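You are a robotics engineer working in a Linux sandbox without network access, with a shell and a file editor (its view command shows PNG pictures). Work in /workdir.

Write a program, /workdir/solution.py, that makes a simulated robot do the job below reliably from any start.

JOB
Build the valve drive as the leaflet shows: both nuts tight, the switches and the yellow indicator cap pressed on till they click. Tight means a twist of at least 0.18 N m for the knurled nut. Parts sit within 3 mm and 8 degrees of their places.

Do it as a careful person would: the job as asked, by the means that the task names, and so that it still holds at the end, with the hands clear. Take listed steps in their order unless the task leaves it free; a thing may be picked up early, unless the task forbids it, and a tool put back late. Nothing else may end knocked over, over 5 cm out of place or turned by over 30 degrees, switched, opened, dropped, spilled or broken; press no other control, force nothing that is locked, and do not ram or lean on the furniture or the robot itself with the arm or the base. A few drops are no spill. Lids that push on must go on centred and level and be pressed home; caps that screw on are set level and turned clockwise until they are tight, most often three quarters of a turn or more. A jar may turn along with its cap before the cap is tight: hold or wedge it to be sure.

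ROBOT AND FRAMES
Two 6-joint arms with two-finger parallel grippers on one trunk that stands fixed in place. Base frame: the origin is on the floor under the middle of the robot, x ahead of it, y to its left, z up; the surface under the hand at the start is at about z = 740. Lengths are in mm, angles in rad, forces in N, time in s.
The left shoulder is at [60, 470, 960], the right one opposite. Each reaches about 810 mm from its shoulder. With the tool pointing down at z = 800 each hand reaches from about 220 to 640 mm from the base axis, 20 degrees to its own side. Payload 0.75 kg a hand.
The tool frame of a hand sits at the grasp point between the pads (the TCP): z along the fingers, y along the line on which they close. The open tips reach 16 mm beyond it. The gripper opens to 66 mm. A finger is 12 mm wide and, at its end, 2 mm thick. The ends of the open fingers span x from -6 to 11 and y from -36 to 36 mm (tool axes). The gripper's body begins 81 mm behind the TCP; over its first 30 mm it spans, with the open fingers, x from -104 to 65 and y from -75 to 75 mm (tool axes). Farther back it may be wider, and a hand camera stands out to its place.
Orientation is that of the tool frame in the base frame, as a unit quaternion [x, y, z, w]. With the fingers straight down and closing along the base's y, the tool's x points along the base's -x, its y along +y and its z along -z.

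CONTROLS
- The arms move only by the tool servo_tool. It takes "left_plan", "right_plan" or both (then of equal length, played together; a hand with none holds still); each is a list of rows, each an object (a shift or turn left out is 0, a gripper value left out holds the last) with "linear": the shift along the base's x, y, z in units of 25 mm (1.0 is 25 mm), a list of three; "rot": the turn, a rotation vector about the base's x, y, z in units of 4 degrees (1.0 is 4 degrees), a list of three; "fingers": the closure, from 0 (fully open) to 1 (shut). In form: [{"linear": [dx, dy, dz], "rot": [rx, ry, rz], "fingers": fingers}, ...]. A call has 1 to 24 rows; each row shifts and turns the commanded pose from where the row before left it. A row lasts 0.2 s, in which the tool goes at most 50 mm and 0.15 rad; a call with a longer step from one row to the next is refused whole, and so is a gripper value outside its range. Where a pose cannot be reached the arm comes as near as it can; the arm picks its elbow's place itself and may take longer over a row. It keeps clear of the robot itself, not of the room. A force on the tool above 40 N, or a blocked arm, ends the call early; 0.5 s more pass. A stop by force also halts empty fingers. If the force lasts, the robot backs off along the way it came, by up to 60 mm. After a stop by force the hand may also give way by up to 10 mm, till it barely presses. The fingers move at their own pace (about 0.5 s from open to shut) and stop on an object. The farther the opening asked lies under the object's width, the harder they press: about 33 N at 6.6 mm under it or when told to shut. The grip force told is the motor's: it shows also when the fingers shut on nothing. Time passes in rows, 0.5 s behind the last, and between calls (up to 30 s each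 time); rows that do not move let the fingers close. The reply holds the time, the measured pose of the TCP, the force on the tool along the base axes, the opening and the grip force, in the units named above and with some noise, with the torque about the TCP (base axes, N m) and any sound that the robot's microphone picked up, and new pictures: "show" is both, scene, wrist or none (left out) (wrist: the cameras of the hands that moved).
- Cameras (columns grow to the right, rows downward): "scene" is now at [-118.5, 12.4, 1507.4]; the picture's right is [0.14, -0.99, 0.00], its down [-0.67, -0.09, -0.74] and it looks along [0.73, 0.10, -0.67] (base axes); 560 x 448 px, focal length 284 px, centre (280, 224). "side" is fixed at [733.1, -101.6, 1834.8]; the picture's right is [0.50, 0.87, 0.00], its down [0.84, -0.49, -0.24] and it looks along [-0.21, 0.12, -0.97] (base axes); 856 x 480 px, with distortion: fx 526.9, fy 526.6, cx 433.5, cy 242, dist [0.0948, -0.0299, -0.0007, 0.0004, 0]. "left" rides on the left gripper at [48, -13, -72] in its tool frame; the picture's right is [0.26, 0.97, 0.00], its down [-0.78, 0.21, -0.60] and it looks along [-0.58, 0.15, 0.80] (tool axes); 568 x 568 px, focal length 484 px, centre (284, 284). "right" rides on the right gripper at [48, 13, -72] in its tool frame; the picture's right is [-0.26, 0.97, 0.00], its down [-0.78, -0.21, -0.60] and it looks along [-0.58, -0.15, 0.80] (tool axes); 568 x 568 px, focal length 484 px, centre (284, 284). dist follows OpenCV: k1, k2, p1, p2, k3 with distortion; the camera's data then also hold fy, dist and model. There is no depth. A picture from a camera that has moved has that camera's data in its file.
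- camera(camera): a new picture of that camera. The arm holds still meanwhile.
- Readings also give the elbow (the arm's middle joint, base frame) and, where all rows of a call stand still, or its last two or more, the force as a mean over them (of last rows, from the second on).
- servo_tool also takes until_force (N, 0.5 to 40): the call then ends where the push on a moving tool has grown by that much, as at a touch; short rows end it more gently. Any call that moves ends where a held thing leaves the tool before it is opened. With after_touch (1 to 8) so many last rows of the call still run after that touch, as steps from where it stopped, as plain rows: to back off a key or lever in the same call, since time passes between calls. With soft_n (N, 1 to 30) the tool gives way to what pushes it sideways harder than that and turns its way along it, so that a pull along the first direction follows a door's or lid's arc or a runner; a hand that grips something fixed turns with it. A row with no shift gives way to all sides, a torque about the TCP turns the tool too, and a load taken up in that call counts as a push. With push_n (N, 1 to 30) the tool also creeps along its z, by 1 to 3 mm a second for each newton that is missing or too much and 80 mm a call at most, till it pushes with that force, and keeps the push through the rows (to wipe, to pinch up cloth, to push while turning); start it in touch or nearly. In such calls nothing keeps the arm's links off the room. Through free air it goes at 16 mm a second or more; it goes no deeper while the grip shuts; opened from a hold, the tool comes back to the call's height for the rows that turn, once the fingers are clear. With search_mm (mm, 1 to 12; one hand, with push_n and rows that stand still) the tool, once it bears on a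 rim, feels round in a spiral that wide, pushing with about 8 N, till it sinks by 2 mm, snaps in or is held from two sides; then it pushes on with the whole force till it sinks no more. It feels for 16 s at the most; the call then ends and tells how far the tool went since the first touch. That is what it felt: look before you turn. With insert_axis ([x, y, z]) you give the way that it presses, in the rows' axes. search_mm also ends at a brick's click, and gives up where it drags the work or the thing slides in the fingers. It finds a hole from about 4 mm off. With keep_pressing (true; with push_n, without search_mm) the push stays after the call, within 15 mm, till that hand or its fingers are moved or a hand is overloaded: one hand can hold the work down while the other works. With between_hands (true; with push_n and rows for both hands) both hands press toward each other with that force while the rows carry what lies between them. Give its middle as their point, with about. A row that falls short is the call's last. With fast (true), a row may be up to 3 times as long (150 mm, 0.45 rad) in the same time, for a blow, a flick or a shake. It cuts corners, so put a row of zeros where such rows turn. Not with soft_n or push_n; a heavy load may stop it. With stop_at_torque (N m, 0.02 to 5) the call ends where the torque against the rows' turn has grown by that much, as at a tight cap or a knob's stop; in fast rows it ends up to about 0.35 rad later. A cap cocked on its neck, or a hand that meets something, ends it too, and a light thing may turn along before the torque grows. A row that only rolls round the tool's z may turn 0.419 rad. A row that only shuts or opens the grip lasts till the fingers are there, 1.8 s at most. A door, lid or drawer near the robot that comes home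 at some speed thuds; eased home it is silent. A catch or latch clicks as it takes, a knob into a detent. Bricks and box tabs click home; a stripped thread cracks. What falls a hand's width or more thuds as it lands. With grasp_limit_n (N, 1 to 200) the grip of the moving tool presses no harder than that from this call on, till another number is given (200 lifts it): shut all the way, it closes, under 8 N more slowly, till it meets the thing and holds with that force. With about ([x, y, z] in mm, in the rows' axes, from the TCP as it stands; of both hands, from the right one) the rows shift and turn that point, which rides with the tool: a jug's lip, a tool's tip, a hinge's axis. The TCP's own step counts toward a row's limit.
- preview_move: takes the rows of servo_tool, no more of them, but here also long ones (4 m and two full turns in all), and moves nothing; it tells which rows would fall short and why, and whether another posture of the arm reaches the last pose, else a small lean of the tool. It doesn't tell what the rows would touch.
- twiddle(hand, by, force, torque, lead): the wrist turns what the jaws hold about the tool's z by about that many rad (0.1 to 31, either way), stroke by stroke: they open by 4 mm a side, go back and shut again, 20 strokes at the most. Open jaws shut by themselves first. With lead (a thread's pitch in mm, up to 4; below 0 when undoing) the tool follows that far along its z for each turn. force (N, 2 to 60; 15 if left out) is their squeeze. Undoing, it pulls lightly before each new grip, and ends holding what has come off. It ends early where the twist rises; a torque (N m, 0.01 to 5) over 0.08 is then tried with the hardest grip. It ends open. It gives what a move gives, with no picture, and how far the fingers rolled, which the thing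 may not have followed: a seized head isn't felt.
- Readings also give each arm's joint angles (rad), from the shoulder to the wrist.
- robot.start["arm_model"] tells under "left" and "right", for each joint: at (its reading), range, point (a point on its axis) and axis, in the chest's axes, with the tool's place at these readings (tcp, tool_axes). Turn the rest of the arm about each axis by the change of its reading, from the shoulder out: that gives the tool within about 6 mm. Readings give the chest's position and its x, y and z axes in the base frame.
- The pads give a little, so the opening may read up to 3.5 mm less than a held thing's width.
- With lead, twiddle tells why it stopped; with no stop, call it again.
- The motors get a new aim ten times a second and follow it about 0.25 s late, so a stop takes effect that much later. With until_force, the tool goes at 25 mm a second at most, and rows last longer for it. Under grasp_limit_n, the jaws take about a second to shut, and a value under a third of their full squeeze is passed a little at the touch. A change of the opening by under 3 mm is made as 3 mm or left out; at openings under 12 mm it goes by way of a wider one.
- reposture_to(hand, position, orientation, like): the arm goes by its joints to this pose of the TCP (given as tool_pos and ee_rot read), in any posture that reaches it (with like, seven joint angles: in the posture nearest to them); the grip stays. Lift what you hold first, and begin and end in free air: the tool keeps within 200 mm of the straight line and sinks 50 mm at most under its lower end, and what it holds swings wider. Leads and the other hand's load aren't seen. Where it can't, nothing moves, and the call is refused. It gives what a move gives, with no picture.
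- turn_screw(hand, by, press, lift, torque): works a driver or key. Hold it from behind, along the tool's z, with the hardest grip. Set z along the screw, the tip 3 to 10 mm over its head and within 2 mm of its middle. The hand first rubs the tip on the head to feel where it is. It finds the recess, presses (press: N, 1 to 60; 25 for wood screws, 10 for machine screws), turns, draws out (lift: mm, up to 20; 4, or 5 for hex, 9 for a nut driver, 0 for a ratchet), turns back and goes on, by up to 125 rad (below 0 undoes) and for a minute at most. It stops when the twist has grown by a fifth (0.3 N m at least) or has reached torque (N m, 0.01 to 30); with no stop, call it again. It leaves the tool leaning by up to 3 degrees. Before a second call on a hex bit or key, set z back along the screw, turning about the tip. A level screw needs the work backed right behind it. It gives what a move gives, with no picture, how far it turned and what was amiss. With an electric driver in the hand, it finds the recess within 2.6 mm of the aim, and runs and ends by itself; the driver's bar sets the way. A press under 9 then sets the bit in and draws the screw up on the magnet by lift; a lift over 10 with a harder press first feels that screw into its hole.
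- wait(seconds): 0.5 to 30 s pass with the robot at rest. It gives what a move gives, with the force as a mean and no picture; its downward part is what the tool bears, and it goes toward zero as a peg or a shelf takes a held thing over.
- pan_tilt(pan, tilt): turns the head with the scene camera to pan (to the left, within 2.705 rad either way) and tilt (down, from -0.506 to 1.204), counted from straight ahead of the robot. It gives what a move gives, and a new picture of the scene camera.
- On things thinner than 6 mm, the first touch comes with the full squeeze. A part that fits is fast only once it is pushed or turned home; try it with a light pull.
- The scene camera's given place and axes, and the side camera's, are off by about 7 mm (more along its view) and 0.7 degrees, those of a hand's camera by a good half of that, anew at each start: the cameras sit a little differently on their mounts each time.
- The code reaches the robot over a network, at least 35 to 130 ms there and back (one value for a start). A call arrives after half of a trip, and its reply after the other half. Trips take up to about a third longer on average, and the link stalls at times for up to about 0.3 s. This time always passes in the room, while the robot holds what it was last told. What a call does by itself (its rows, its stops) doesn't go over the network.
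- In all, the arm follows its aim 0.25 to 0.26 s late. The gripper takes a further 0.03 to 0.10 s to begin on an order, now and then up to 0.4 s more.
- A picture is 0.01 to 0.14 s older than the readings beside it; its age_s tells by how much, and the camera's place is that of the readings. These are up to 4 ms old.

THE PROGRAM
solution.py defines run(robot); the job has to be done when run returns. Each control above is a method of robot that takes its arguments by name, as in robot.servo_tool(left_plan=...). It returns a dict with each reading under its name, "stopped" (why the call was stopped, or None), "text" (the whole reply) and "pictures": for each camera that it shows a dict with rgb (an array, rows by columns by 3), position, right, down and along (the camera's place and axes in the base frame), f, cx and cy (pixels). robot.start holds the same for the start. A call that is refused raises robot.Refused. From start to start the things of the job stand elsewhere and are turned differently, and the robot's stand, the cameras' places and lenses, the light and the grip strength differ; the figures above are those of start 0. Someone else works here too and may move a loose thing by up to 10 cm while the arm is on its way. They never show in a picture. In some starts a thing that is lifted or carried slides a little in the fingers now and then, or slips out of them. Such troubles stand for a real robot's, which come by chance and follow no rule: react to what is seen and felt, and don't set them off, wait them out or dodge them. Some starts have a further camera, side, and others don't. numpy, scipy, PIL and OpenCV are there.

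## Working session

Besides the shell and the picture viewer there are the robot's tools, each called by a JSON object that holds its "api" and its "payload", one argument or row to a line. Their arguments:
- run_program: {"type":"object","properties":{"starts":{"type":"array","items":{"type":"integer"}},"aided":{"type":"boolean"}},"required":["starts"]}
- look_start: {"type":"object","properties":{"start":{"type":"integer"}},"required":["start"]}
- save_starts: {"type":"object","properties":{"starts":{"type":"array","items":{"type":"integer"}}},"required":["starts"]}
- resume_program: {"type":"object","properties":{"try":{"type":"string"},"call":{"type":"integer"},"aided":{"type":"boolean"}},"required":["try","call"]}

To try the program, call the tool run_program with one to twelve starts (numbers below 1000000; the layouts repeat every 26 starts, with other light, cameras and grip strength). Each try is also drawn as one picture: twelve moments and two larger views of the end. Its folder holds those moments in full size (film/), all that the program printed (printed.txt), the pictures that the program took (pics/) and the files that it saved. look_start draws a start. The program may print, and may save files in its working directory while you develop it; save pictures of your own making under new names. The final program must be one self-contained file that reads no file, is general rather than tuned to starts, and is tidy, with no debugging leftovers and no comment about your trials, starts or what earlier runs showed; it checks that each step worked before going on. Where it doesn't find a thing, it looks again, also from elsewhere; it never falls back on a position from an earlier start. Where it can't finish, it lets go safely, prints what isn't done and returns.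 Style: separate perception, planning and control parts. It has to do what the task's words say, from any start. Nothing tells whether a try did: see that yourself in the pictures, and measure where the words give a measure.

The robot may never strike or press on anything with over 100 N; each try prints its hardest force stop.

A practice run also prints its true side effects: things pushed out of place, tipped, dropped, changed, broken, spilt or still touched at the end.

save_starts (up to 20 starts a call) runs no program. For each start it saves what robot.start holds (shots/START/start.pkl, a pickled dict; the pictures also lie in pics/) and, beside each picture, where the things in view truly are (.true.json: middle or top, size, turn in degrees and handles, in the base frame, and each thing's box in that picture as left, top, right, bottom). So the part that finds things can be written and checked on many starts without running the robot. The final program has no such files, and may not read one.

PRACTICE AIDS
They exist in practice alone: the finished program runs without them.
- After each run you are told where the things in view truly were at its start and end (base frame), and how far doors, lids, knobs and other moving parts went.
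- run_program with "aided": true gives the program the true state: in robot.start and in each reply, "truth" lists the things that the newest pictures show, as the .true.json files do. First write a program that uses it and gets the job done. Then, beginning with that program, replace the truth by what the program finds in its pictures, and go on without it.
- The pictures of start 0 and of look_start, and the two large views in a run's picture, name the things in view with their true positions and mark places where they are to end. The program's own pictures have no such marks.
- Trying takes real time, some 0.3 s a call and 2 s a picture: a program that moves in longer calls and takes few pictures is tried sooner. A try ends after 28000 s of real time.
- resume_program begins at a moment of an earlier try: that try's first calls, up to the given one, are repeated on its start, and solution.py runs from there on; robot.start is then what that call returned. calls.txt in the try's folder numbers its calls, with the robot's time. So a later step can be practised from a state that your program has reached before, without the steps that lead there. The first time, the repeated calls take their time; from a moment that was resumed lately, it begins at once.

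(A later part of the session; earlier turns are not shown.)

```bash
cd /workdir && cat src/s45_planning.py src/s50_arm.py
```

```text
from s42_spotting import *  # LINK

# =====================================================================================
# Planning: grasps, chains of regrasps, routes and viewpoints
# =====================================================================================

PICK_GAP, RELEASE_GAP = 4.5, 3.0         # between a finger and the part
LOOK_BACK = 42.0                         # from a grasp to the pose that looks at it
REGRASP = 3.0                            # cost of one more move, in units of strain


class Grasps:
    """All grasps of a kind of part: tool poses in its frame, by grasp and by symmetric copy."""

    def __init__(self, kind):
        count = kind.copies or 36
        copies = np.array([pose(R=rot_z(2 * np.pi * i / count)) for i in range(count)])
        leans = range(-100, 101, 5) if kind is SWITCH else range(-32, 57, 4)
        _, body_points = gripper_points("left", 0)
        rows = []
        for azimuths, width, points in kind.holds:
            for azimuth, lean, (rank, point) in itertools.product(azimuths, leans, enumerate(points)):
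                R = tool_axes(azimuth * DEG, lean * DEG)
                T = pose(point + 5 * abs(np.sin(lean * DEG)) * Z - R @ TIP, R)
                if kind.body.distance(apply(T, body_points)).min() > 8:
                    rows.append((copies @ T, width, (lean / 35) ** 2 + 0.5 * rank))
        self.poses, self.widths, self.costs = map(np.array, zip(*rows))


grasps_of = functools.lru_cache(None)(Grasps)


def backed_off(tools, distance=LOOK_BACK):
    """Tool poses moved away from a part, half upward and half backward."""
    way = Z - tools[..., :3, 2]
    tools = tools.copy()
    tools[..., :3, 3] += distance * way / np.maximum(np.linalg.norm(way, axis=-1, keepdims=True), 1e-6)
    return tools


def centred(in_hand, planned):
    """Where closing fingers bring a part: the grasp's errors across the fingers are squeezed out."""
    error = gap(in_hand, planned)
    centre = apply(in_hand, apply(inv(planned), TIP))
    T = turned(in_hand, -error[3:] * [1, 0, 1], centre)
    return shifted(T, -centre[1] * Y)


def spread_out(tools, points):
    return points @ np.swapaxes(tools[..., :3, :3], -1, -2) + tools[..., None, :3, 3]


class Transfer:
    """One hand takes the part with a grasp and sets it down, on its seat or on the bench."""

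    def __init__(self, hand, width, grasp, goal, seated):
        self.hand, self.width, self.grasp, self.goal, self.seated = hand, width, grasp, goal, seated


class Planner:
    def __init__(self, room):
        self.room = room

    def strain(self, hand, tools):
        return strain(hand, tools, self.room.calibration.offsets(hand))

    def crowding(self, hand, tools, width, finger_gap, without):
        """Cost of how near the gripper comes to other things at each of these poses, shut and opened."""
        fingers = np.vstack([gripper_points(hand, width + 2 * gap)[0][:60] for gap in (0, finger_gap)]
                            + [gripper_points(hand, width + 2 * finger_gap)[0][60:]])
        by_fingers = self.room.clearance(spread_out(tools, fingers), without).min(-1)
        by_body = self.room.clearance(spread_out(tools, gripper_points(hand, width)[1]), without).min(-1)
        cost = (np.maximum(5 - by_fingers, 0) / 2.2) ** 2 + (np.maximum(18 - by_body, 0) / 7) ** 2
        return np.where((by_fingers > 0.6) & (by_body > 6), cost, np.inf)

    def efforts(self, hand, part, T, finger_gap=None):
        """Cost of each grasp on the part at pose T; without a finger gap, other things are ignored."""
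        grasps = grasps_of(part.kind)
        tools = T @ grasps.poses
        cost = self.strain(hand, tools) + 0.3 * self.strain(hand, backed_off(tools))
        lowest = spread_out(tools, np.array([(64, 0, -71), (-108, 0, -99), (34, 75, -80), (34, -75, -80)]))
        lowest = lowest[..., 2].min(-1) - BENCH_Z - TRAY_FLOOR
        tips = spread_out(tools, TIP + np.array([(-5, 0, 0), (5, 0, 0)]))[..., 2].min(-1)
        cost += (np.maximum(20 - lowest, 0) / 8) ** 2
        cost[(lowest < 7) | (tips < self.room.floor(T[:3, 3]) + 0.5) | (tools[..., 2, 2] > -0.45)] = np.inf
        if finger_gap is not None:
            for width in np.unique(grasps.widths):
                chosen = np.isfinite(cost) & (grasps.widths == width)[:, None]
                cost[chosen] += self.crowding(hand, tools[chosen], width, finger_gap, part)
        return cost

    def resting_poses(self, part):
        """Poses in which the part could be set down among the trays and the casting; the plate may span rims."""
        room, kind, spans = self.room, part.kind, part.kind is TOP_PLATE
        known = [*room.trays.values(), Thing(room.assembly, room.calibration.casting())]
        outline = ConvexHull(np.vstack([apply(thing.pose, thing.corners)[:, :2] for thing in known]))

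        def beyond(points):
            return (points[..., :2] @ outline.equations[:, :2].T + outline.equations[:, 2]).max(-1)

        def free(points):
            if not spans:
                return room.clearance(points, part)
            lifted = points + (BENCH_Z + TRAY_RIM + 9 - points[..., 2:]) * Z
            return np.minimum(room.clearance(points, part, *room.trays.values()), 3.3 * room.clearance(lifted, part) - 12)
        grid = lattice(*(np.arange(a, b, 14) for a, b in zip(outline.min_bound, outline.max_bound)), [BENCH_Z])
        grid = grid[beyond(grid) < -6]
        room_left = free(np.stack([grid + z * Z for z in (7, 20, 35)])).min(0)
        reach = np.array([np.linalg.norm(grid[:, :2] - SHOULDER[hand][:2], axis=1) for hand in HANDS])
        merit = room_left - np.maximum(reach.max(0) - 600, 0) / 10 - np.maximum(reach.min(0) - 480, 0) / 10
        merit[room_left < min(kind.radius + 7, 15 if spans else FAR)] = -np.inf
        faces = SWITCH_LIES[:2] if kind is SWITCH else [pose()]
        yaws = np.arange(0, 2 * np.pi, np.pi / 6) if kind.copies else [0.0]
        footprint = lattice(np.linspace(-110, 110, 23), (-26, -13, 0, 13, 26), [0]) if spans else part.corners
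        poses = []
        while len(poses) < 12 * len(yaws) * len(faces) and np.isfinite(merit.max()):
            spot = grid[np.argmax(merit)]
            merit[np.linalg.norm(grid - spot, axis=1) < 55] = -np.inf
            candidates = np.array([pose(spot, rot_z(yaw)) @ face for yaw in yaws for face in faces])
            for T in candidates:
                T[2, 3] += room.support(apply(T, footprint)) - BENCH_Z
            points = spread_out(candidates, footprint)
            poses += list(candidates[(beyond(points).max(1) < 70) & (free(points).min(-1) > 7)])
        return poses

    def transfer(self, part, seat, hands=HANDS, direct=True):
        """The first move of the cheapest chain that brings the part to its seat, or None."""
        poses, exact = [part.pose, seat], {}
        best = self._chain(part, poses, hands, exact, direct)
        if best is None or best[0] > 2 * REGRASP:
            poses += self.resting_poses(part)
            best = self._chain(part, poses, hands, exact, direct)
        if best is None:
            return None
        _, (_, there, hand, index) = best
        grasps = grasps_of(part.kind)
        take, leave = (grasps.poses[index, np.argmin(exact[i, hand][index])] for i in (0, there))
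        return Transfer(hand, grasps.widths[index], take, poses[there] @ leave @ inv(take), there == 1)

    def _chain(self, part, poses, hands, exact, direct):
        """Cheapest way of up to three moves from pose 0 to pose 1; collisions are tested only as needed."""
        costs = grasps_of(part.kind).costs
        table = np.array([[(exact[i, hand] if (i, hand) in exact else self.efforts(hand, part, T)).min(1)
                           for hand in hands] for i, T in enumerate(poses)], np.float32) + costs.astype(np.float32) / 2
        table[1] += costs / 2
        table = table.reshape(len(poses), -1)
        moves = np.array([(table + row).min(1) for row in table]) + REGRASP
        while True:
            np.fill_diagonal(moves, np.inf)
            moves[0, 1] = moves[0, 1] if direct else np.inf
            onward = np.minimum(moves[:, 1], (moves + moves[:, 1]).min(1))
            onward[:2] = np.inf, 0
            first = int(np.argmin(moves[0] + onward))
            total = moves[0, first] + onward[first]
            if not np.isfinite(total):
                return None
            chain = [0, first]
            if first != 1:
                chain += [1] if moves[first, 1] <= onward[first] else [int(np.argmin(moves[first] + moves[:, 1])), 1]
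            legs = [(a, b, *divmod(int(np.argmin(table[a] + table[b])), len(costs))) for a, b in zip(chain, chain[1:])]
            untested = {(i, h) for a, b, h, _ in legs for i in (a, b) if (i, hands[h]) not in exact}
            if not untested:
                a, b, h, index = legs[0]
                return total, (a, b, hands[h], index)
            for i, h in untested:
                exact[i, hands[h]] = self.efforts(hands[h], part, poses[i], RELEASE_GAP if i == 1 else PICK_GAP)
                table[i, h * len(costs):(h + 1) * len(costs)] = exact[i, hands[h]].min(1) + costs / (1 + (i != 1))
                moves[i] = moves[:, i] = (table + table[i]).min(1) + REGRASP

    def can_grip(self, hand, tool, width, finger_gap, part):
        return bool(np.isfinite(self.strain(hand, tool) + self.crowding(hand, tool[None], width, finger_gap, part)[0]))

    def placement(self, hand, part, in_hand, width, goals, finger_gap):
        """Of these poses for a held part and their symmetric copies, the easiest one, or None."""
        copies = part.kind.copies or 72
        goals = np.array([goal @ pose(R=rot_z(2 * np.pi * i / copies)) for goal in goals for i in range(copies)])
        tools = goals @ inv(in_hand)
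        cost = self.strain(hand, tools) + 0.3 * self.strain(hand, backed_off(tools))
        cost[tools[:, 2, 2] > -0.45] = np.inf
        easiest = [i for i in np.argsort(cost)[:150] if np.isfinite(cost[i])]
        if not easiest:
            return None
        cost = cost[easiest] + self.crowding(hand, tools[easiest], width, finger_gap, part)
        return goals[easiest[np.argmin(cost)]] if np.isfinite(cost.min()) else None

    def lookout(self, hand, tool, opening):
        """A free pose behind a grasp from which to look at it, and the widest free opening there."""
        for distance, wide in itertools.product((LOOK_BACK, 58, 75), (FULL_OPENING, opening)):
            T = backed_off(tool, distance)
            skin = apply(T, np.vstack(gripper_points(hand, round(wide))))
            if np.isfinite(self.strain(hand, T)) and self.room.clearance(skin).min() > 9:
                return T, wide
        return backed_off(tool), opening

    def viewpoint(self, hand, target, distance, lean=-10 * DEG, turn=0.0, lowest=BENCH_Z + 90):
        """A free tool pose whose camera sees the target past the fingertips, as near as may be to the wish."""
        mount = nominal_mount(hand)[:3, 3]
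        aim = mount + distance * unit(np.array([-0.41, -mount[1] / 110, 0.91]))
        wishes = sorted(itertools.product(range(9), (0, -1, 1, -2, 2, -3, 3)), key=lambda w: w[0] + 1.3 * abs(w[1]))
        axes = [tool_axes(bearing(hand, target) + turn + 0.3 * b, lean + 0.13 * a) for a, b in wishes]
        tools = np.array([pose(target - R @ aim, R) for R in axes])
        points = np.vstack(gripper_points(hand, FULL_OPENING))
        for T in tools[self.strain(hand, tools) < 0.8]:
            skin = apply(T, points)
            if skin[:, 2].min() > lowest and self.room.clearance(skin).min() > 20:
                return T
        return None

    def route(self, hand, start, goal, points, without):
        """Joint angles of a way on which these points of the tool pass over everything, or None."""
        offsets = self.room.calibration.offsets(hand)

        def lowest_clearance(a, b):
            count = int(np.abs(b - a).max() / 0.03) + 2
            skin = spread_out(np.array([forward(hand, q + offsets) for q in np.linspace(a, b, count)]), points)
            return np.minimum(self.room.clearance(skin, without), skin[..., 2] - BENCH_Z - TRAY_FLOOR).min(1)

        def raised(q, height):
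            T = forward(hand, q + offsets)
            wrist = wrist_of(hand, T)
            lift = (height - apply(T, TIP)[2]) / norm(wrist[:2])
            return inverse(hand, shifted(T, rot(unit(np.cross(wrist, Z)) * lift) @ wrist - wrist)) - offsets
        straight = lowest_clearance(start, goal)
        if straight.min() >= min(22, straight[0] - 1, straight[-1] - 1) and np.median(straight) >= 22:
            return [goal]
        top = max(apply(forward(hand, q + offsets), TIP)[2] for q in (start, goal))
        for lift in (0, 20, 40, 65, 95, 130, 170):
            a, b = raised(start, top + lift), raised(goal, top + lift)
            if lowest_clearance(a, b).min() >= 22:
                return [a, b, goal]
        return None
from s45_planning import *  # LINK

# =====================================================================================
# Control: one arm, moved in spite of its friction and sag
# =====================================================================================


class Setback(Exception):
    """A step did not go as planned and has to be taken up anew."""


class Missing(Setback):
    """A part is not where it was."""

    def __init__(self, kind, last_seen):
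        super().__init__("the %s is not where it was" % kind.name)
        self.kind, self.last_seen = kind, last_seen


class Arm:
    """Turns true poses into servo rows, and learns how far each joint lags its command."""

    FRICTION = np.array([1.8, 13.0, 6.5, 2.0, 2.0, 1.5]) * 1e-3      # lag of a moving joint
    SAG = np.array([0.0, -19.0, -7.0, 0.0, -3.0, 0.0]) * 1e-3        # command minus angle, without friction

    def __init__(self, robot, hand, planner):
        self.robot, self.hand, self.planner = robot, hand, planner
        self.room, self.calibration = planner.room, planner.room.calibration
        self.sag = self.SAG.copy()
        self.held, self.width = None, 0.0
        self.gripped = self.in_hand = None         # its pose in the tool frame, as gripped and as last seen
        self.take(robot.start)
        self.command, self.synced = forward(hand, self.joints), False

    def take(self, reply):
        hand = self.hand
        reading = pose(reply[hand + "_tool_pos"], Rotation.from_quat(reply[hand + "_ee_rot"]).as_matrix())
        self.joints = inverse(hand, reading)
        self.opening = float(reply[hand + "_gripper_width"])
        self.force = np.array(reply[hand + "_force"], float)
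        self.torque = np.array(reply[hand + "_wrist_torque"], float)
        self.stopped, self.text = reply["stopped"], reply["text"]
        if self.stopped:
            self.command, self.synced = reading, False

    @property
    def tool(self):
        return self.calibration.tool(self.hand, self.joints)

    def joints_for(self, T):
        return inverse(self.hand, T) - self.calibration.offsets(self.hand)

    def sync(self):
        """Make the command known again after the robot has changed it. Only in free air."""
        goal = forward(self.hand, self.joints + self.SAG)
        try:
            self.take(self.robot.reposture_to(
                hand=self.hand, position=goal[:3, 3].tolist(),
                orientation=Rotation.from_matrix(goal[:3, :3]).as_quat().tolist(),
                like=np.insert(self.joints, 2, 0.0).tolist()))
        except self.robot.Refused:
            return
        if not self.stopped:
            self.command, self.sag, self.synced = goal, self.SAG.copy(), True

    def play(self, commands, opening=None, **options):
        """Send one row for each commanded pose; False if the robot stopped early."""
        for first in range(0, len(commands), 24):
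            rows = []
            for command in commands[first:first + 24]:
                step = gap(command, self.command)
                rows.append({"linear": (step[:3] / 25).tolist(), "rot": (step[3:] / (4 * DEG)).tolist()})
                self.command = command
            if opening is not None and first == 0:
                rows[0]["fingers"] = float(np.clip(1 - opening / FULL_OPENING, 0, 1))
            self.take(self.robot.servo_tool(**{self.hand + "_plan": rows}, **options))
            if self.stopped:
                return False
        return True

    def grip(self, opening, **options):
        return self.play([self.command], opening, **options)

    def spaced(self, joint_path, stride):
        """Commanded poses along a path of commanded joint angles, at most a stride apart."""
        fine = [self.command]
        joint_path = [inverse(self.hand, self.command)] + list(joint_path)
        for a, b in zip(joint_path, joint_path[1:]):
            count = int(np.abs(b - a).max() / 0.02) + 1
            fine += [forward(self.hand, a + (b - a) * (i + 1) / count) for i in range(count)]
        steps = np.array([gap(b, a) for a, b in zip(fine, fine[1:])])
        way = np.r_[0, np.cumsum(np.maximum(np.linalg.norm(steps[:, :3], axis=1) / stride,
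                                            np.linalg.norm(steps[:, 3:], axis=1) / 0.14) + 1e-9)]
        commands = []
        for mark in np.linspace(0, way[-1], int(way[-1]) + 2)[1:]:
            i = min(np.searchsorted(way, mark) - 1, len(steps) - 1)
            commands.append(nudged(fine[i], steps[i] * (mark - way[i]) / (way[i + 1] - way[i])))
        return commands

    def led(self, joint_path):
        """The commands that take the joints along the path, each led by its lag; and how each moved last."""
        lead = inverse(self.hand, self.command) - self.joints
        lead = np.clip(lead, self.sag - self.FRICTION - 0.004, self.sag + self.FRICTION + 0.004)
        reached, commands, sense = self.joints.copy(), [], np.zeros(6)
        for joints in joint_path:
            sense = np.where(np.abs(joints - reached) > 1e-3, np.sign(joints - reached), sense)
            moving = (np.abs(joints - reached) > 1e-3) | ((joints - reached) * sense > 0)
            reached = np.where(moving, joints, reached)
            commands.append(reached + np.where(sense != 0, self.sag + sense * self.FRICTION, lead))
        return commands, sense

    def follow(self, joint_path, stride=45.0, opening=None, learn=0.7, **options):
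        """Move through joint angles, learning the sag from the error at the end (in free air only)."""
        before = self.joints
        commands, sense = self.led(joint_path)
        commands = self.spaced(commands, stride)
        last = gap(commands[-1], ([self.command] + commands)[-2])
        rest = int(np.searchsorted([5, 14], max(norm(last[:3]), 200 * norm(last[3:]))))
        if not self.play(commands + commands[-1:] * rest, opening, **options):
            return False
        lead = inverse(self.hand, self.command) - self.joints
        short = sense * (joint_path[-1] - self.joints) > 0
        slid = short | (sense * (self.joints - before) > 2e-3) | ((sense != 0) & (len(joint_path) > 1))
        surprise = np.where(slid, lead - sense * self.FRICTION - self.sag, 0)
        surprise[1] *= 1.0 if sense[1] > 0 else 0.3
        self.sag = self.sag + learn * np.clip(surprise, -0.03, 0.03)
        return True

    def straight(self, goal, start=None):
        """Joint angles along the straight way to a pose."""
        start = self.tool if start is None else start
        step = gap(goal, start)
        count = int(max(norm(step[:3]) / 8, norm(step[3:]) / 0.08)) + 1
        return [self.joints_for(nudged(start, step * (i + 1) / count)) for i in range(count)]

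    def move(self, goal, stride=25.0, opening=None, **options):
        return self.follow(self.straight(goal), stride, opening, **options)

    def skin(self, opening):
        """Points on the gripper and on what it holds (tool frame)."""
        points = list(gripper_points(self.hand, round(opening)))
        if self.held:
            points.append(apply(self.in_hand, np.vstack([self.held.corners, self.held.body.points[::3]])))
        return np.vstack(points)

    def travel(self, goal, opening=None):
        """Go to a pose over everything that is in the way."""
        if not self.synced:
            self.sync()
        skin = self.skin(max(self.opening, opening or 0))
        path = self.planner.route(self.hand, self.joints, self.joints_for(goal), skin, self.held)
        if path is None:
            raise Setback("no free way for the %s hand" % self.hand)
        if not self.follow(path, opening=opening):
            raise Setback("the %s hand was stopped on its way" % self.hand)

    def settle(self, goal, point=TIP, side=0.7, height=1.5, turn=1.0 * DEG, tries=4):
        """Bring a point of the tool onto its place under goal, by the joints that stick least."""
        scale = 1 / np.array([side, side, height, turn, turn, turn])
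        for attempt in range(tries + 1):
            T, J = forward(self.hand, self.joints + self.calibration.offsets(self.hand), True)
            J[:3] -= skew(T[:3, :3] @ point) @ J[3:]
            error = np.r_[apply(goal, point) - apply(T, point), gap(goal, T)[3:]] * scale
            if max(norm(error[:2]), abs(error[2]), norm(error[3:])) < 1:
                return True
            if attempt == tries:
                return False
            lead = inverse(self.hand, self.command) - self.joints - self.sag
            options = []
            for used in ([0, 3, 4, 5], [0, 2, 3, 4, 5], [0, 1, 3, 4, 5], [0, 1, 2, 3, 4, 5]):
                A = J[:, used] * scale[:, None]
                change = np.zeros(6)
                change[used] = np.linalg.solve(A.T @ A + np.eye(len(used)) / 0.05 ** 2, A.T @ error)
                reversals = (change * lead < 0) @ [0, 0.9, 0.35, 0, 0, 0]
                options.append((norm(error - (J @ change) * scale) + reversals + 0.1 * len(used), change))
            if not self.follow([self.joints + min(options, key=lambda option: option[0])[1]], learn=0.45):
                return False

    def picture(self):
        """A new picture of this hand's camera, placed by the calibration."""
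        picture = Picture(self.robot.camera(camera=self.hand)["pictures"][self.hand])
        self.joints = inverse(self.hand, picture.reading @ inv(nominal_mount(self.hand)))
        picture.hand, picture.joints = self.hand, self.joints
        self.calibration.drift(self.hand, self.joints)
        mount = self.calibration.mount(self.hand)
        picture.camera = self.tool @ mount
        picture.blockers.append((finger_solids(self.opening), inv(mount), 0.6))
        return picture
```

```bash
cd /workdir && cat src/s55_eyes.py src/s60_handling.py solution.py dev/trial.py dev/rig.py dev/logs.py dev/viz.py
```

```text
from s50_arm import *  # LINK

# =====================================================================================
# Control: looking round
# =====================================================================================

SCAN_PATTERN = ((0, 0), (0, -120), (0, 120), (-95, 100), (-95, -100), (95, 0), (95, 130), (95, -130), (0, 240), (-170, 0))
PARKED = {hand: pose([300, -480 * SIDE[hand], 1010], tool_axes(0)) for hand in HANDS}


class Eyes:
    """Takes the hands' cameras to where they are needed and keeps the room up to date."""

    def __init__(self, robot, arms, planner):
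        self.robot, self.arms, self.planner = robot, arms, planner
        self.room, self.calibration = planner.room, planner.room.calibration
        self.rng = np.random.default_rng(0)
        self.greys = {hand: [] for hand in HANDS}

    def use(self, hand):
        """This hand's arm, with the other one out of its way."""
        for other in self.arms.values():
            if other.hand != hand:
                self.park(other)
        return self.arms[hand]

    def park(self, arm):
        if norm(arm.tool[:3, 3] - PARKED[arm.hand][:3, 3]) > 60:
            arm.travel(PARKED[arm.hand])

    def snap(self, arm):
        picture = arm.picture()
        if arm.held:
            arm.held.pose = arm.tool @ arm.in_hand
        greys = self.greys[arm.hand]
        if len(greys) < 5:
            greys.append(bench_grey(picture))
        picture.grey = np.median(greys, 0)
        return picture

    def around(self, picture, subject=None):
        """The picture with everything but the subject (by default the casting) known to be in front."""
        back = inv(picture.camera)
        others = [thing for thing in self.room.things()
                  if thing is not subject and (subject or thing.body is not self.room.assembly)]
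        return picture.screened(picture.blockers + [(thing.body, back @ thing.pose, -0.4) for thing in others
                                                    if norm(thing.pose[:3, 3] - picture.camera[:3, 3]) < 450])

    def view(self, hand, target, distance, **wishes):
        """A picture of a point with open fingers, or None if the hand cannot get one."""
        T = self.planner.viewpoint(hand, np.asarray(target, float), distance, **wishes)
        if T is None:
            return None
        arm = self.use(hand)
        arm.travel(T, FULL_OPENING)
        return self.snap(arm)

    def learn_fingers(self, picture):
        arm = self.arms[picture.hand]
        expected = inv(self.calibration.mount(arm.hand))
        spread = carried(spread_of(3.5, 0.35 * DEG), expected[:3, 3])
        fit = locate(picture.screened([]), fingers_body(arm.opening), expected, spread, self.rng)
        if fit.agreement > 0.55:
            self.calibration.saw_fingers(arm.hand, fit)
        return fit.agreement > 0.55

    def learn_casting(self, picture):
        """Fit the casting in a picture and correct the calibration by it."""
        expected, covariance = self.calibration.expect(picture.hand, picture.joints)
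        fit = locate(self.around(picture), self.room.assembly, expected, 1.5 * covariance, self.rng)
        good = fit.agreement > 0.55 and fit.support > 40
        if good:
            self.calibration.saw_casting(picture.hand, picture.joints, fit)
            picture.camera = self.calibration.camera(picture.hand, picture.joints)
        return good

    def overview(self, attempt):
        pan, tilt = ((0.0, 0.75), (0.15, 0.68), (-0.15, 0.82))[attempt]
        return Picture(self.robot.pan_tilt(pan=pan, tilt=tilt)["pictures"]["scene"])

    def find_casting(self, guess):
        for aside in (0, 110, -110):
            centre = guess + aside * Y
            for hand in sorted(HANDS, key=lambda hand: SIDE[hand] * centre[1]):
                picture = self.view(hand, centre, 330, lean=0.0, lowest=BENCH_Z + 150)
                fit = casting_in(picture, centre, self.rng) if picture else Fit(None)
                if fit.agreement > 0.65 and fit.support > 130:
                    self.calibration.set_casting(picture.camera @ fit.pose)
                    self.calibration.saw_casting(hand, picture.joints, fit)
                    self.room.casting_found = True
                    return hand
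        raise Setback("the casting was not found")

    def calibrate(self, hand):
        """Look at the casting from several sides, which shows the zero errors of the joints."""
        centre, seen = self.calibration.casting()[:3, 3] + 40 * Z, 0
        for lean, turn, distance in ((0, 0, 300), (40, 25, 220), (15, -30, 220), (25, 0, 260), (10, 35, 260)):
            if seen < 3:
                picture = self.view(hand, centre, distance, lean=lean * DEG, turn=SIDE[hand] * turn * DEG,
                                    lowest=BENCH_Z + 125)
                seen += bool(picture and self.learn_casting(picture))

    def learn_tray(self, picture, tray, shift):
        spread = picture.spread([shift, shift, 2.5], np.array([0.5, 0.5, shift / 3]) * DEG)
        fit = locate(self.around(picture, tray), tray.body, inv(picture.camera) @ tray.pose, spread, self.rng, 2)
        if fit.agreement > 0.6 and fit.support > 25:
            T = picture.camera @ fit.pose
            tray.pose, tray.quality = pose([*T[:2, 3], BENCH_Z], rot_z(heading(T[:3, 0]))), fit.agreement

    def survey(self):
        """Find the furniture of the job and calibrate both hands."""
        room = self.room
        for arm in self.arms.values():
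            self.park(arm)
        for attempt in range(3):
            overview = self.overview(attempt)
            trays = trays_in_overview(overview)
            if trays:
                break
        else:
            raise Setback("the trays were not found")
        room.trays = {side: Thing(tray_body(side), pose(T[:3, 3])) for side, T in trays.items()}
        for arm in self.arms.values():
            if not self.learn_fingers(arm.picture()):
                picture = self.view(arm.hand, trays[arm.hand][:3, 3], 330, lowest=BENCH_Z + 150)
                if not (picture and self.learn_fingers(picture)):
                    raise Setback("the %s camera does not show its fingers" % arm.hand)
        first = self.find_casting((trays["left"][:3, 3] + trays["right"][:3, 3]) / 2 - 20 * X)
        casting = self.calibration.casting()
        leaflet = leaflet_in_overview(overview, casting)
        room.leaflet = Thing(leaflet_body(), pose(casting[:3, 3] + 175 * X) if leaflet is None else leaflet)
        for hand in sorted(HANDS, key=lambda hand: hand != first):
            self.calibrate(hand)
            self.scan(hand, [kind for kind in KINDS if kind.side == hand], room.trays[hand].pose[:3, 3], 3, 6)

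    def wanting(self, kinds):
        return [kind for kind in kinds
                if self.room.missing(kind) > 0 or any(part.quality < SURE for part in self.room.of_kind(kind))]

    def scan(self, side, kinds, centre, fewest, most, turn=0.0):
        """Look at the bench round a point till the parts of these kinds are found."""
        tray, taken = self.room.trays[side], 0
        for dx, dy in SCAN_PATTERN:
            if taken >= most or (taken >= fewest and not self.wanting(kinds)):
                break
            target = np.r_[centre[:2], BENCH_Z] + [dx, -SIDE[side] * dy, 0]
            hand = min(HANDS, key=lambda hand: norm(target - SHOULDER[hand]) - 80 * (hand == side))
            picture = self.view(hand, target, 310, turn=turn)
            if picture:
                taken += 1
                self.learn_tray(picture, tray, 4 if tray.quality else 12)
                spot_parts(picture, self.room, kinds if taken <= fewest else self.wanting(kinds), self.rng)

    def find(self, kind, last_seen=None):
        """Look for a part: where it was last, then round its tray, the casting and the other tray."""
        room = self.room
        places = [(kind.side, room.trays[kind.side].pose[:3, 3], 10, 0.0),
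                  (kind.side, self.calibration.casting()[:3, 3], 5, 0.0),
                  *((side, tray.pose[:3, 3], 5, 0.0) for side, tray in room.trays.items() if side != kind.side),
                  (kind.side, room.trays[kind.side].pose[:3, 3], 10, 35 * DEG * SIDE[kind.side])]
        if last_seen is not None:
            places.insert(0, (min(HANDS, key=lambda side: norm(room.trays[side].pose[:3, 3] - last_seen)), last_seen, 5, 0.0))
        wanted = len(room.of_kind(kind)) + 1
        for side, centre, most, turn in places:
            if len(room.of_kind(kind)) < wanted:
                self.scan(side, [kind], centre, 1, most, turn)
        return len(room.of_kind(kind)) >= wanted

    def inspect(self, arm, part):
        """Take a close look at a loose part and its neighbours; False if it is not there."""
        room, picture = self.room, self.snap(arm)
        middle = part.middle
        for tray in room.trays.values():
            if norm(tray.pose[:3, 3] - middle) < 220:
                self.learn_tray(picture, tray, 3)
        for other in sorted(room.parts, key=lambda other: other is not part):
            if other is part or norm(other.middle - middle) < 80 + other.kind.radius:
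                view = self.around(picture, other)
                whole = view.shows(apply(inv(picture.camera) @ other.pose, other.corners + 2 * Z)).mean()
                fit = refit(view, room, other, self.rng) if other is part or whole > 0.6 else None
                if fit and fit.agreement > FOUND:
                    other.pose, other.quality = picture.camera @ fit.pose, max(fit.agreement, other.quality)
                elif other is part or (fit and whole > 0.9 and fit.agreement < 0.35):
                    room.parts.remove(other)
        nearby = [kind for kind in KINDS if room.missing(kind) > 0]
        spot_parts(picture, room, nearby, self.rng)
        return part in room.parts

    def check_hold(self, arm, picture):
        """Measure how the held part sits between the fingers; False if it is not seen there."""
        kind, mount = arm.held.kind, self.calibration.mount(arm.hand)
        view = picture.screened(picture.blockers[:1])
        best = None
        for start, scale in ((arm.gripped, 1.0), (arm.in_hand, 3.5)):
            spread = carried(spread_of(scale * np.array([1.2, 0.5, 1.2]), scale * np.array([1.0, 1.5, 1.2]) * DEG),
                             start[:3, 3] - TIP)
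            spread[3:, 3:] += np.outer(start[:3, 2], start[:3, 2]) * (0 if kind.copies else kind.yaw_period / 2.5) ** 2
            fit = fit_part(view, kind, inv(mount) @ start, rotated(spread, mount[:3, :3].T), self.rng, 3)
            if best is None or fit.agreement > best.agreement + 0.07:
                best = fit
            if best.agreement > 0.8:
                break
        if best.agreement > 0.5:
            arm.in_hand = mount @ best.pose
            arm.held.pose = arm.tool @ arm.in_hand
            if norm(gap(arm.in_hand, arm.gripped) * [1, 1, 1, 40, 40, 40]) > 3:
                arm.gripped = arm.in_hand
        return best.agreement > 0.5

    def seen_on_casting(self, arm, part, expected):
        """The pose in the casting's frame of a part that was left near the expected one, or None."""
        picture, kind = self.snap(arm), part.kind
        part.pose = self.calibration.casting() @ expected
        self.learn_casting(picture)
        part.pose = self.calibration.casting() @ expected
        view, fits = self.around(picture, part), []
        yaw = 4 * DEG if kind.copies else max(kind.yaw_period / 2.5, 0.01)
        for shift, height, tilt in ((0.5, 2.5, 0.6 * DEG), (3, 8, 6 * DEG)):
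            spread = picture.spread([shift, shift, height], [tilt, tilt, yaw])
            fits.append(fit_part(view, kind, inv(picture.camera) @ part.pose, spread, self.rng, 3))
            if fits[0].agreement > 0.78:
                break
        fit = fits[-1] if fits[-1].agreement > fits[0].agreement + 0.07 else fits[0]
        if fit.agreement < 0.5:
            return None
        part.pose = picture.camera @ fit.pose
        return inv(self.calibration.casting()) @ part.pose
from s55_eyes import *  # LINK

# =====================================================================================
# Control: picking parts up, setting them down and guiding them onto their seats
# =====================================================================================

HOVER = 5.0              # between a held part and the top of its guide


def log(*a):  # LINK
    pass  # LINK


class Handler:
    def __init__(self, eyes):
        self.eyes, self.planner = eyes, eyes.planner
        self.room, self.calibration = eyes.room, eyes.calibration

    def on_casting(self, arm):
        """Pose of the held part in the casting's frame."""
        return inv(self.calibration.casting()) @ arm.tool @ arm.in_hand

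    def pick(self, part, transfer):
        """Look at the part from behind the grasp, grip it and lift it."""
        arm, width = self.eyes.use(transfer.hand), transfer.width
        opening = min(width + 2 * PICK_GAP, FULL_OPENING)
        for _ in range(3):
            planned = part.pose @ transfer.grasp
            arm.travel(*self.planner.lookout(arm.hand, planned, opening))
            before = part.middle
            if not self.eyes.inspect(arm, part):
                raise Missing(part.kind, before)
            tool = part.pose @ transfer.grasp
            if not self.planner.can_grip(arm.hand, tool, width, PICK_GAP, part):
                raise Setback("the %s cannot be gripped as planned" % part.kind.name)
            log("look", gap(tool, planned) * [1, 1, 1, 57, 57, 57], part.quality)  # LINK
            if norm(gap(tool, planned)[:3]) < 9:
                break
        arm.move(backed_off(tool, 30), opening=opening)
        if not (arm.move(tool, 12) and arm.settle(tool, side=1.3, height=1.0, turn=1.5 * DEG, tries=2)):
            if arm.stopped or norm(apply(arm.tool, TIP) - apply(tool, TIP)) > 2.5:
                arm.move(backed_off(tool))
                raise Setback("the fingers did not get round the %s" % part.kind.name)
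        in_hand = inv(arm.tool) @ part.pose
        log("at grasp", gap(arm.tool, tool) * [1, 1, 1, 57, 57, 57])  # LINK
        arm.grip(0)
        log("closed", arm.opening, width, gap(arm.tool, tool) * [1, 1, 1, 57, 57, 57])  # LINK
        if not width - 4 < arm.opening < width + 2:
            arm.grip(opening)
            arm.move(backed_off(tool))
            raise Setback("the grip on the %s was %.1f mm wide" % (part.kind.name, arm.opening))
        arm.held, arm.width = part, width
        arm.in_hand = arm.gripped = centred(in_hand, inv(transfer.grasp))
        arm.move(shifted(arm.tool, self.lift_for(part) * Z), 12, learn=0.3)
        self.confirm_hold(arm, self.eyes.snap(arm))

    def lift_for(self, part):
        """How far a part has to go straight up to be free."""
        T = inv(self.calibration.casting()) @ part.pose
        on_casting = (np.abs(T[:2, 3]) < [115, 38]).all()
        return max(SHAFT_TOP + HOVER - T[2, 3], 12) if on_casting else 28.0

    def confirm_hold(self, arm, picture):
        part = arm.held
        if arm.opening < arm.width - 5 or not self.eyes.check_hold(arm, picture):
            self.lose(arm)
            raise Missing(part.kind, part.middle)
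        log("in hand", gap(arm.in_hand, arm.gripped) * [1, 1, 1, 57, 57, 57], arm.opening)  # LINK

    def lose(self, arm):
        self.room.parts.remove(arm.held)
        arm.held = None

    def release(self, arm, finger_gap):
        """Open the fingers and go back to where the part can be seen."""
        part, opening = arm.held, min(arm.width + 2 * finger_gap, FULL_OPENING)
        part.pose = arm.tool @ arm.in_hand
        arm.grip(opening)
        arm.held = None
        T, wide = self.planner.lookout(arm.hand, arm.tool, opening)
        arm.move(T, 14)
        if wide > opening:
            arm.grip(wide)

    def set_down(self, arm, goal):
        """Stand the held part on the bench or a tray."""
        part = arm.held
        arm.travel(shifted(goal, 22 * Z) @ inv(arm.in_hand))
        self.confirm_hold(arm, self.eyes.snap(arm))
        tool = goal @ inv(arm.in_hand)
        arm.move(shifted(tool, 5 * Z), 10)
        for depth in (1.5, 4.0, 6.5):
            arm.move(shifted(tool, -depth * Z), 4, learn=0)
            log("down", depth, gap(arm.tool, tool) * [1, 1, 1, 57, 57, 57])  # LINK
            if arm.stopped or (arm.tool @ arm.in_hand)[2, 3] > goal[2, 3] - depth + 1.5:
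                break
        self.release(arm, PICK_GAP)

    def aim(self, arm, step, seat, aside):
        """Hold the part just over its guide, going by a picture that shows both."""
        def hover(height):
            return self.calibration.casting() @ shifted(seat, aside + (height - seat[2, 3]) * Z) @ inv(arm.in_hand)
        height = step.entries[0] + HOVER
        if norm(gap(hover(height), arm.tool)[:2]) > 12:
            arm.travel(hover(height + 25))
            self.look_down(arm)
        arm.move(hover(height + 2), 10)
        self.look_down(arm)
        ok = arm.settle(hover(height - 2), arm.in_hand[:3, 3], side=0.6, height=1.5, turn=0.6 * DEG, tries=3)
        log("aim", ok, gap(self.on_casting(arm), seat) * [1, 1, 1, 57, 57, 57])  # LINK

    def look_down(self, arm):
        picture = self.eyes.snap(arm)
        self.confirm_hold(arm, picture)
        before = self.on_casting(arm)  # LINK
        ok = self.eyes.learn_casting(picture)
        log("casting", ok, gap(self.on_casting(arm), before) * [1, 1, 1, 57, 57, 57])  # LINK

    def lower(self, arm, seat, height, stride=6.0):
        """Lower the held part along its guide; by how much it stays above the height."""
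        goal = self.calibration.casting() @ shifted(seat, (height - seat[2, 3]) * Z) @ inv(arm.in_hand)
        arm.move(goal, stride, learn=0)
        log("lower", height - seat[2, 3], gap(self.on_casting(arm), seat) * [1, 1, 1, 57, 57, 57], arm.force, arm.stopped)  # LINK
        return self.on_casting(arm)[2, 3] - height

    def insert(self, arm, step, seat):
        """Bring the held part down onto its seat (casting's frame), trying anew where it catches."""
        for attempt in range(7):
            aside = 0.9 * (attempt > 1) * rot_z(2.4 * attempt) @ X
            self.aim(arm, step, seat, aside)
            heights = [max(entry - 7, seat[2, 3] - 2) for entry in step.entries]
            if all(self.lower(arm, shifted(seat, aside), height, 4) < 3.5 for height in heights):
                if self.lower(arm, seat, seat[2, 3] - 2, 8) < 4:
                    return
            self.lower(arm, seat, step.entries[0] + HOVER + 6, 10)
        raise Setback("the %s does not go onto its seat" % step.kind.name)
import sys; sys.path.insert(0,'/workdir/dev')
from trial import *
def run(robot):
    robot,room,planner,arms,eyes,log=setup(robot); H=Handler(eyes); cal=room.calibration; done=[]
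    try:
        eyes.survey(); log([(p.kind.name,round(p.quality,2)) for p in room.parts])
        for i,step in enumerate(STEPS[:8]):
            for attempt in range(5):
                try:
                    if not room.of_kind(step.kind): eyes.find(step.kind)
                    part=room.of_kind(step.kind)[0]; robot.tag=step.kind.name
                    tr=planner.transfer(part,cal.casting()@step.seat); seat=inv(cal.casting())@tr.goal
                    log('==',step.kind.name,tr.hand,tr.seated,'lean %.0f'%(angle_between((tr.goal@tr.grasp)[:3,2],-Z)/DEG),tr.grasp[:3,3])
                    H.pick(part,tr); arm=arms[tr.hand]
                    if not tr.seated: H.set_down(arm,tr.goal); continue
                    H.insert(arm,step,seat); T=H.on_casting(arm); H.release(arm,RELEASE_GAP)
                    T=eyes.seen_on_casting(arm,part,seat); log('seen',None if T is None else gap(T,seat)*[1,1,1,57,57,57])
                    room.fit(step,part); done.append(i); break
                except Setback as e:
                    log('SETBACK',e); print(e)
                    if any(a.held for a in arms.values()): raise
        for a in arms.values(): eyes.park(a)
    except Exception: print(traceback.format_exc()[-500:])
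    finish(robot,room); print(done)
from rig import *
import s60_handling
def setup(robot):
    robot=Spy(robot); room=Room(Calibration()); planner=Planner(room)
    arms={h:Arm(robot,h,planner) for h in HANDS}; robot.watch(arms); eyes=Eyes(robot,arms,planner)
    def log(*a): robot.notes.append('%d %.0fs '%(robot.n,robot.t)+' '.join('%.2f'%x if isinstance(x,float) else str(x) for x in a))
    for m in list(sys.modules.values()):
        if getattr(m,'__name__','')[:1]=='s' and m.__name__[1:3].isdigit(): m.log=log
    return robot,room,planner,arms,eyes,log
def finish(robot,room):
    robot.save(cal=room.calibration,trays={k:t.pose for k,t in room.trays.items()},leaflet=room.leaflet.pose if room.leaflet else None,parts=[(q.kind.name,q.pose) for q in room.parts])
    open('notes.txt','w').write('\n'.join(robot.notes)+'\n')
import sys,pickle,time,glob,os,importlib,traceback; sys.path.insert(0,'/workdir/src'); sys.path.insert(0,'/workdir/dev')
_last=sorted(os.path.basename(f)[:-3] for f in glob.glob('/workdir/src/s*.py'))[-1]
exec('from %s import *'%_last)
np.set_printoptions(precision=1,suppress=True,linewidth=200)
class Spy:
    "robot wrapper: keeps the newest truth, and a log of calls"
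    def __init__(s,robot):
        s.r=robot; s.start=robot.start; s.Refused=robot.Refused; s.truth={}; s.last=None; s.n=0; s.t=0; s.now=None; s.note(robot.start)
        s.calls=[]; s.shots=[]; s.notes=[]; s.tag=''; s.arms={}
    def note(s,r):
        s.t=r.get('time_s',s.t)
        if r.get('truth'):
            s.now=r['truth']
            for t in r['truth']:
                k=t['name']; L=s.truth.setdefault(k,[])
                two=k in('spacer sleeve','switch cam','knurled nut','limit switch')
                d=[np.linalg.norm(np.subtract(t['centre'],o['centre'])) for o in L]
                if d and (not two or min(d)<5 or len(L)==2): L[int(np.argmin(d))]=t
                else: L.append(t)
    def __getattr__(s,k):
        f=getattr(s.r,k)
        def g(**kw):
            r=f(**kw); s.n+=1; s.note(r); s.last=r
            fr=sys._getframe(1); st=[]
            while fr and len(st)<9: st.append(fr.f_code.co_name); fr=fr.f_back
            s.calls.append(dict(n=s.n,name=k,stack=st,tag=s.tag,kw=kw,r={a:b for a,b in r.items() if a not in('pictures',)},
                cmd={h:a.command.copy() for h,a in s.arms.items()},sag={h:a.sag.copy() for h,a in s.arms.items()},
                state=next(iter(s.arms.values())).calibration.state.copy() if s.arms else None))
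            return r
        return g
    def watch(s,arms):
        s.arms=arms
        for a in arms.values():
            def pic(a=a,f=a.picture):
                p=f(); sh={k:v for k,v in s.last['pictures'][a.hand].items() if k!='rgb'}
                fr=sys._getframe(1); st=[]
                while fr and len(st)<7: st.append(fr.f_code.co_name); fr=fr.f_back
                room=a.room
                s.shots.append(dict(h=a.hand,tag=s.tag,stack=st,n=s.n,shot=sh,joints=a.joints,opening=a.opening,truth=s.last.get('truth'),cal=copy.deepcopy(a.calibration),
                    held=a.held.kind.name if a.held else None,in_hand=a.in_hand,parts=[(q.kind.name,q.pose) for q in room.parts],fitted=[STEPS.index(f) for f in room.fitted],
                    trays={k:t.pose for k,t in room.trays.items()},leaflet=room.leaflet.pose if room.leaflet else None))
                return p
            a.picture=pic
    def save(s,**more):
        pickle.dump(dict(calls=s.calls,shots=s.shots,truth=s.truth,notes=s.notes,**more),open('log.pkl','wb'))
def tpose(t): return pose(t['centre'][:2]+[t['foot_top_z'][0]],rot_z(t['yaw']*DEG))
import sys,glob,json; sys.path.insert(0,'/workdir/dev')
from rig import *
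from viz import *
BYNAME={k.name:k for k in KINDS}
NAMES={'drive motor':MOTOR,'small gear':GEARS[0],'medium gear':GEARS[1],'large gear':GEARS[2],'output wheel':WHEEL,'top plate':TOP_PLATE,'spacer sleeve':SLEEVE,'knurled nut':NUT,'limit switch':SWITCH,'indicator cap':CAP,'switch cam':CAMS[0]}
def load(run,start=None):
    d=glob.glob('/workdir/runs/%03d_start%s'%(run,'*' if start is None else start))
    if start is None: return [load(run,int(x.split('start')[1])) for x in sorted(d) if os.path.exists(x+'/log.pkl')]
    d=d[0]; D=pickle.load(open(d+'/log.pkl','rb')); D['dir']=d; D['start']=start
    for h in HANDS:
        fs=sorted((f for f in glob.glob(d+'/pics/*_%s.png'%h) if not os.path.basename(f).startswith('000')),key=lambda f:int(os.path.basename(f).split('_')[0]))
        L=[sh for sh in D['shots'] if sh['h']==h]
        for sh,f in zip(L[::-1],fs[::-1]): sh['file']=f; sh['start']=start; sh['D']=D
    return D
def pic_of(sh,cal=None):
    p=Picture(dict(sh['shot'],rgb=cv2.imread(sh['file'])[...,::-1])); cal=cal or sh['cal']; m=cal.mount(sh['h'])
    p.camera=cal.tool(sh['h'],sh['joints'])@m; p.blockers.append((finger_solids(sh['opening']),inv(m),.6)); p.hand=sh['h']; p.joints=sh['joints']
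    return p
def reading(c,h): return pose(c['r'][h+'_tool_pos'],Rotation.from_quat(c['r'][h+'_ee_rot']).as_matrix())
import sys; sys.path.insert(0,'/workdir/src')
from s30_tracking import *
def overlay(pic,items,scale=1.5,crop=None,gamma=.6,text=None):
    im=(255*(pic.rgb[...,::-1]/255.)**gamma).astype(np.uint8)
    im=cv2.resize(im,None,fx=scale,fy=scale,interpolation=cv2.INTER_CUBIC)
    for it in items:
        body,T=it[:2]; col=it[2] if len(it)>2 else (0,0,255)
        px=visible_edges(pic,body,T)[2]
        for u in (px+.5)*scale-.5: cv2.circle(im,tuple(np.round(u*8).astype(int)),6,col,-1,cv2.LINE_AA,3)
    if crop is not None:
        x0,y0,x1,y1=[int(c*scale) for c in crop]; im=im[max(y0,0):y1,max(x0,0):x1].copy()
    if text: cv2.putText(im,text,(4,16),0,.5,(0,255,255),1,cv2.LINE_AA)
    return im
def sheet(ims,cols,out='/tmp/m.png'):
    h=max(i.shape[0] for i in ims); w=max(i.shape[1] for i in ims); rows=(len(ims)+cols-1)//cols
    M=np.zeros((rows*h,cols*w,3),np.uint8)
    for k,i in enumerate(ims): M[k//cols*h:k//cols*h+i.shape[0],k%cols*w:k%cols*w+i.shape[1]]=i
    cv2.imwrite(out,M)
def bundle(build,dims,free,views,prior_w=None,rounds=3,verbose=True):
    """views: dict(pic,T,exp,cov,arg). Adjusts dims[free] and all poses."""
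    for rd in range(rounds):
        obs=[]; H=np.zeros((len(free),)*2); g=np.zeros(len(free)); cache={}
        def B(arg,k=None):
            if (arg,k) not in cache:
                d=dict(dims)
                if k: d[k]+=.01
                cache[arg,k]=build(d,arg)
            return cache[arg,k]
        for v in views:
            b=B(v.get('arg')); f=refine(v['pic'],b,v['T'],v['exp'],v['cov'],(4,3) if rd else (6,4,3)); v['T']=T=f.pose; v['fit']=f
            idx,seen,px,n,w=visible_edges(v['pic'],b,T)
            if len(idx)<8: continue
            place,st=edge_candidates(v['pic'],px,n,4); sp=max(.8,2.2-.35*rd)
            sh=st*np.exp(-.5*(place/sp)**2); sh/=sh.sum(1,keepdims=True)+.15; W=w*sh.sum(1)/2; r=(sh*place).sum(1)/np.maximum(sh.sum(1),1e-9)
            J=edge_jacobian(v['pic'],seen,n,T[:3,3]); eye=inv(T)[:3,3]
            D=np.array([((v['pic'].project(apply(T,B(v.get('arg'),k).edges(eye)[0][idx]))-px)*n).sum(1)/.01 for k in free]).T
            P=np.linalg.inv(v['cov']); A=(J.T*W)@J+P; C=(J.T*W)@D; bp=J.T@(W*r)+P@gap(v['exp'],T)
            H+=(D.T*W)@D-C.T@np.linalg.solve(A,C); g+=D.T@(W*r)-C.T@np.linalg.solve(A,bp); obs.append((v,A,C,bp))
        H+=np.eye(len(free))*2; s=np.linalg.solve(H,g)
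        for k,x in zip(free,s): dims[k]+=x
        for v,A,C,bp in obs: v['T']=nudged(v['T'],np.linalg.solve(A,bp-C@s))
        if verbose: print(rd,'agree %.3f'%np.mean([v['fit'].agreement for v in views]),'step %.2f'%np.abs(s).max())
    sd=np.sqrt(np.diag(np.linalg.inv(H)))
    print(' '.join('%s=%.2f(%.2f)'%(k,dims[k],e) for k,e in zip(free,sd)))
```

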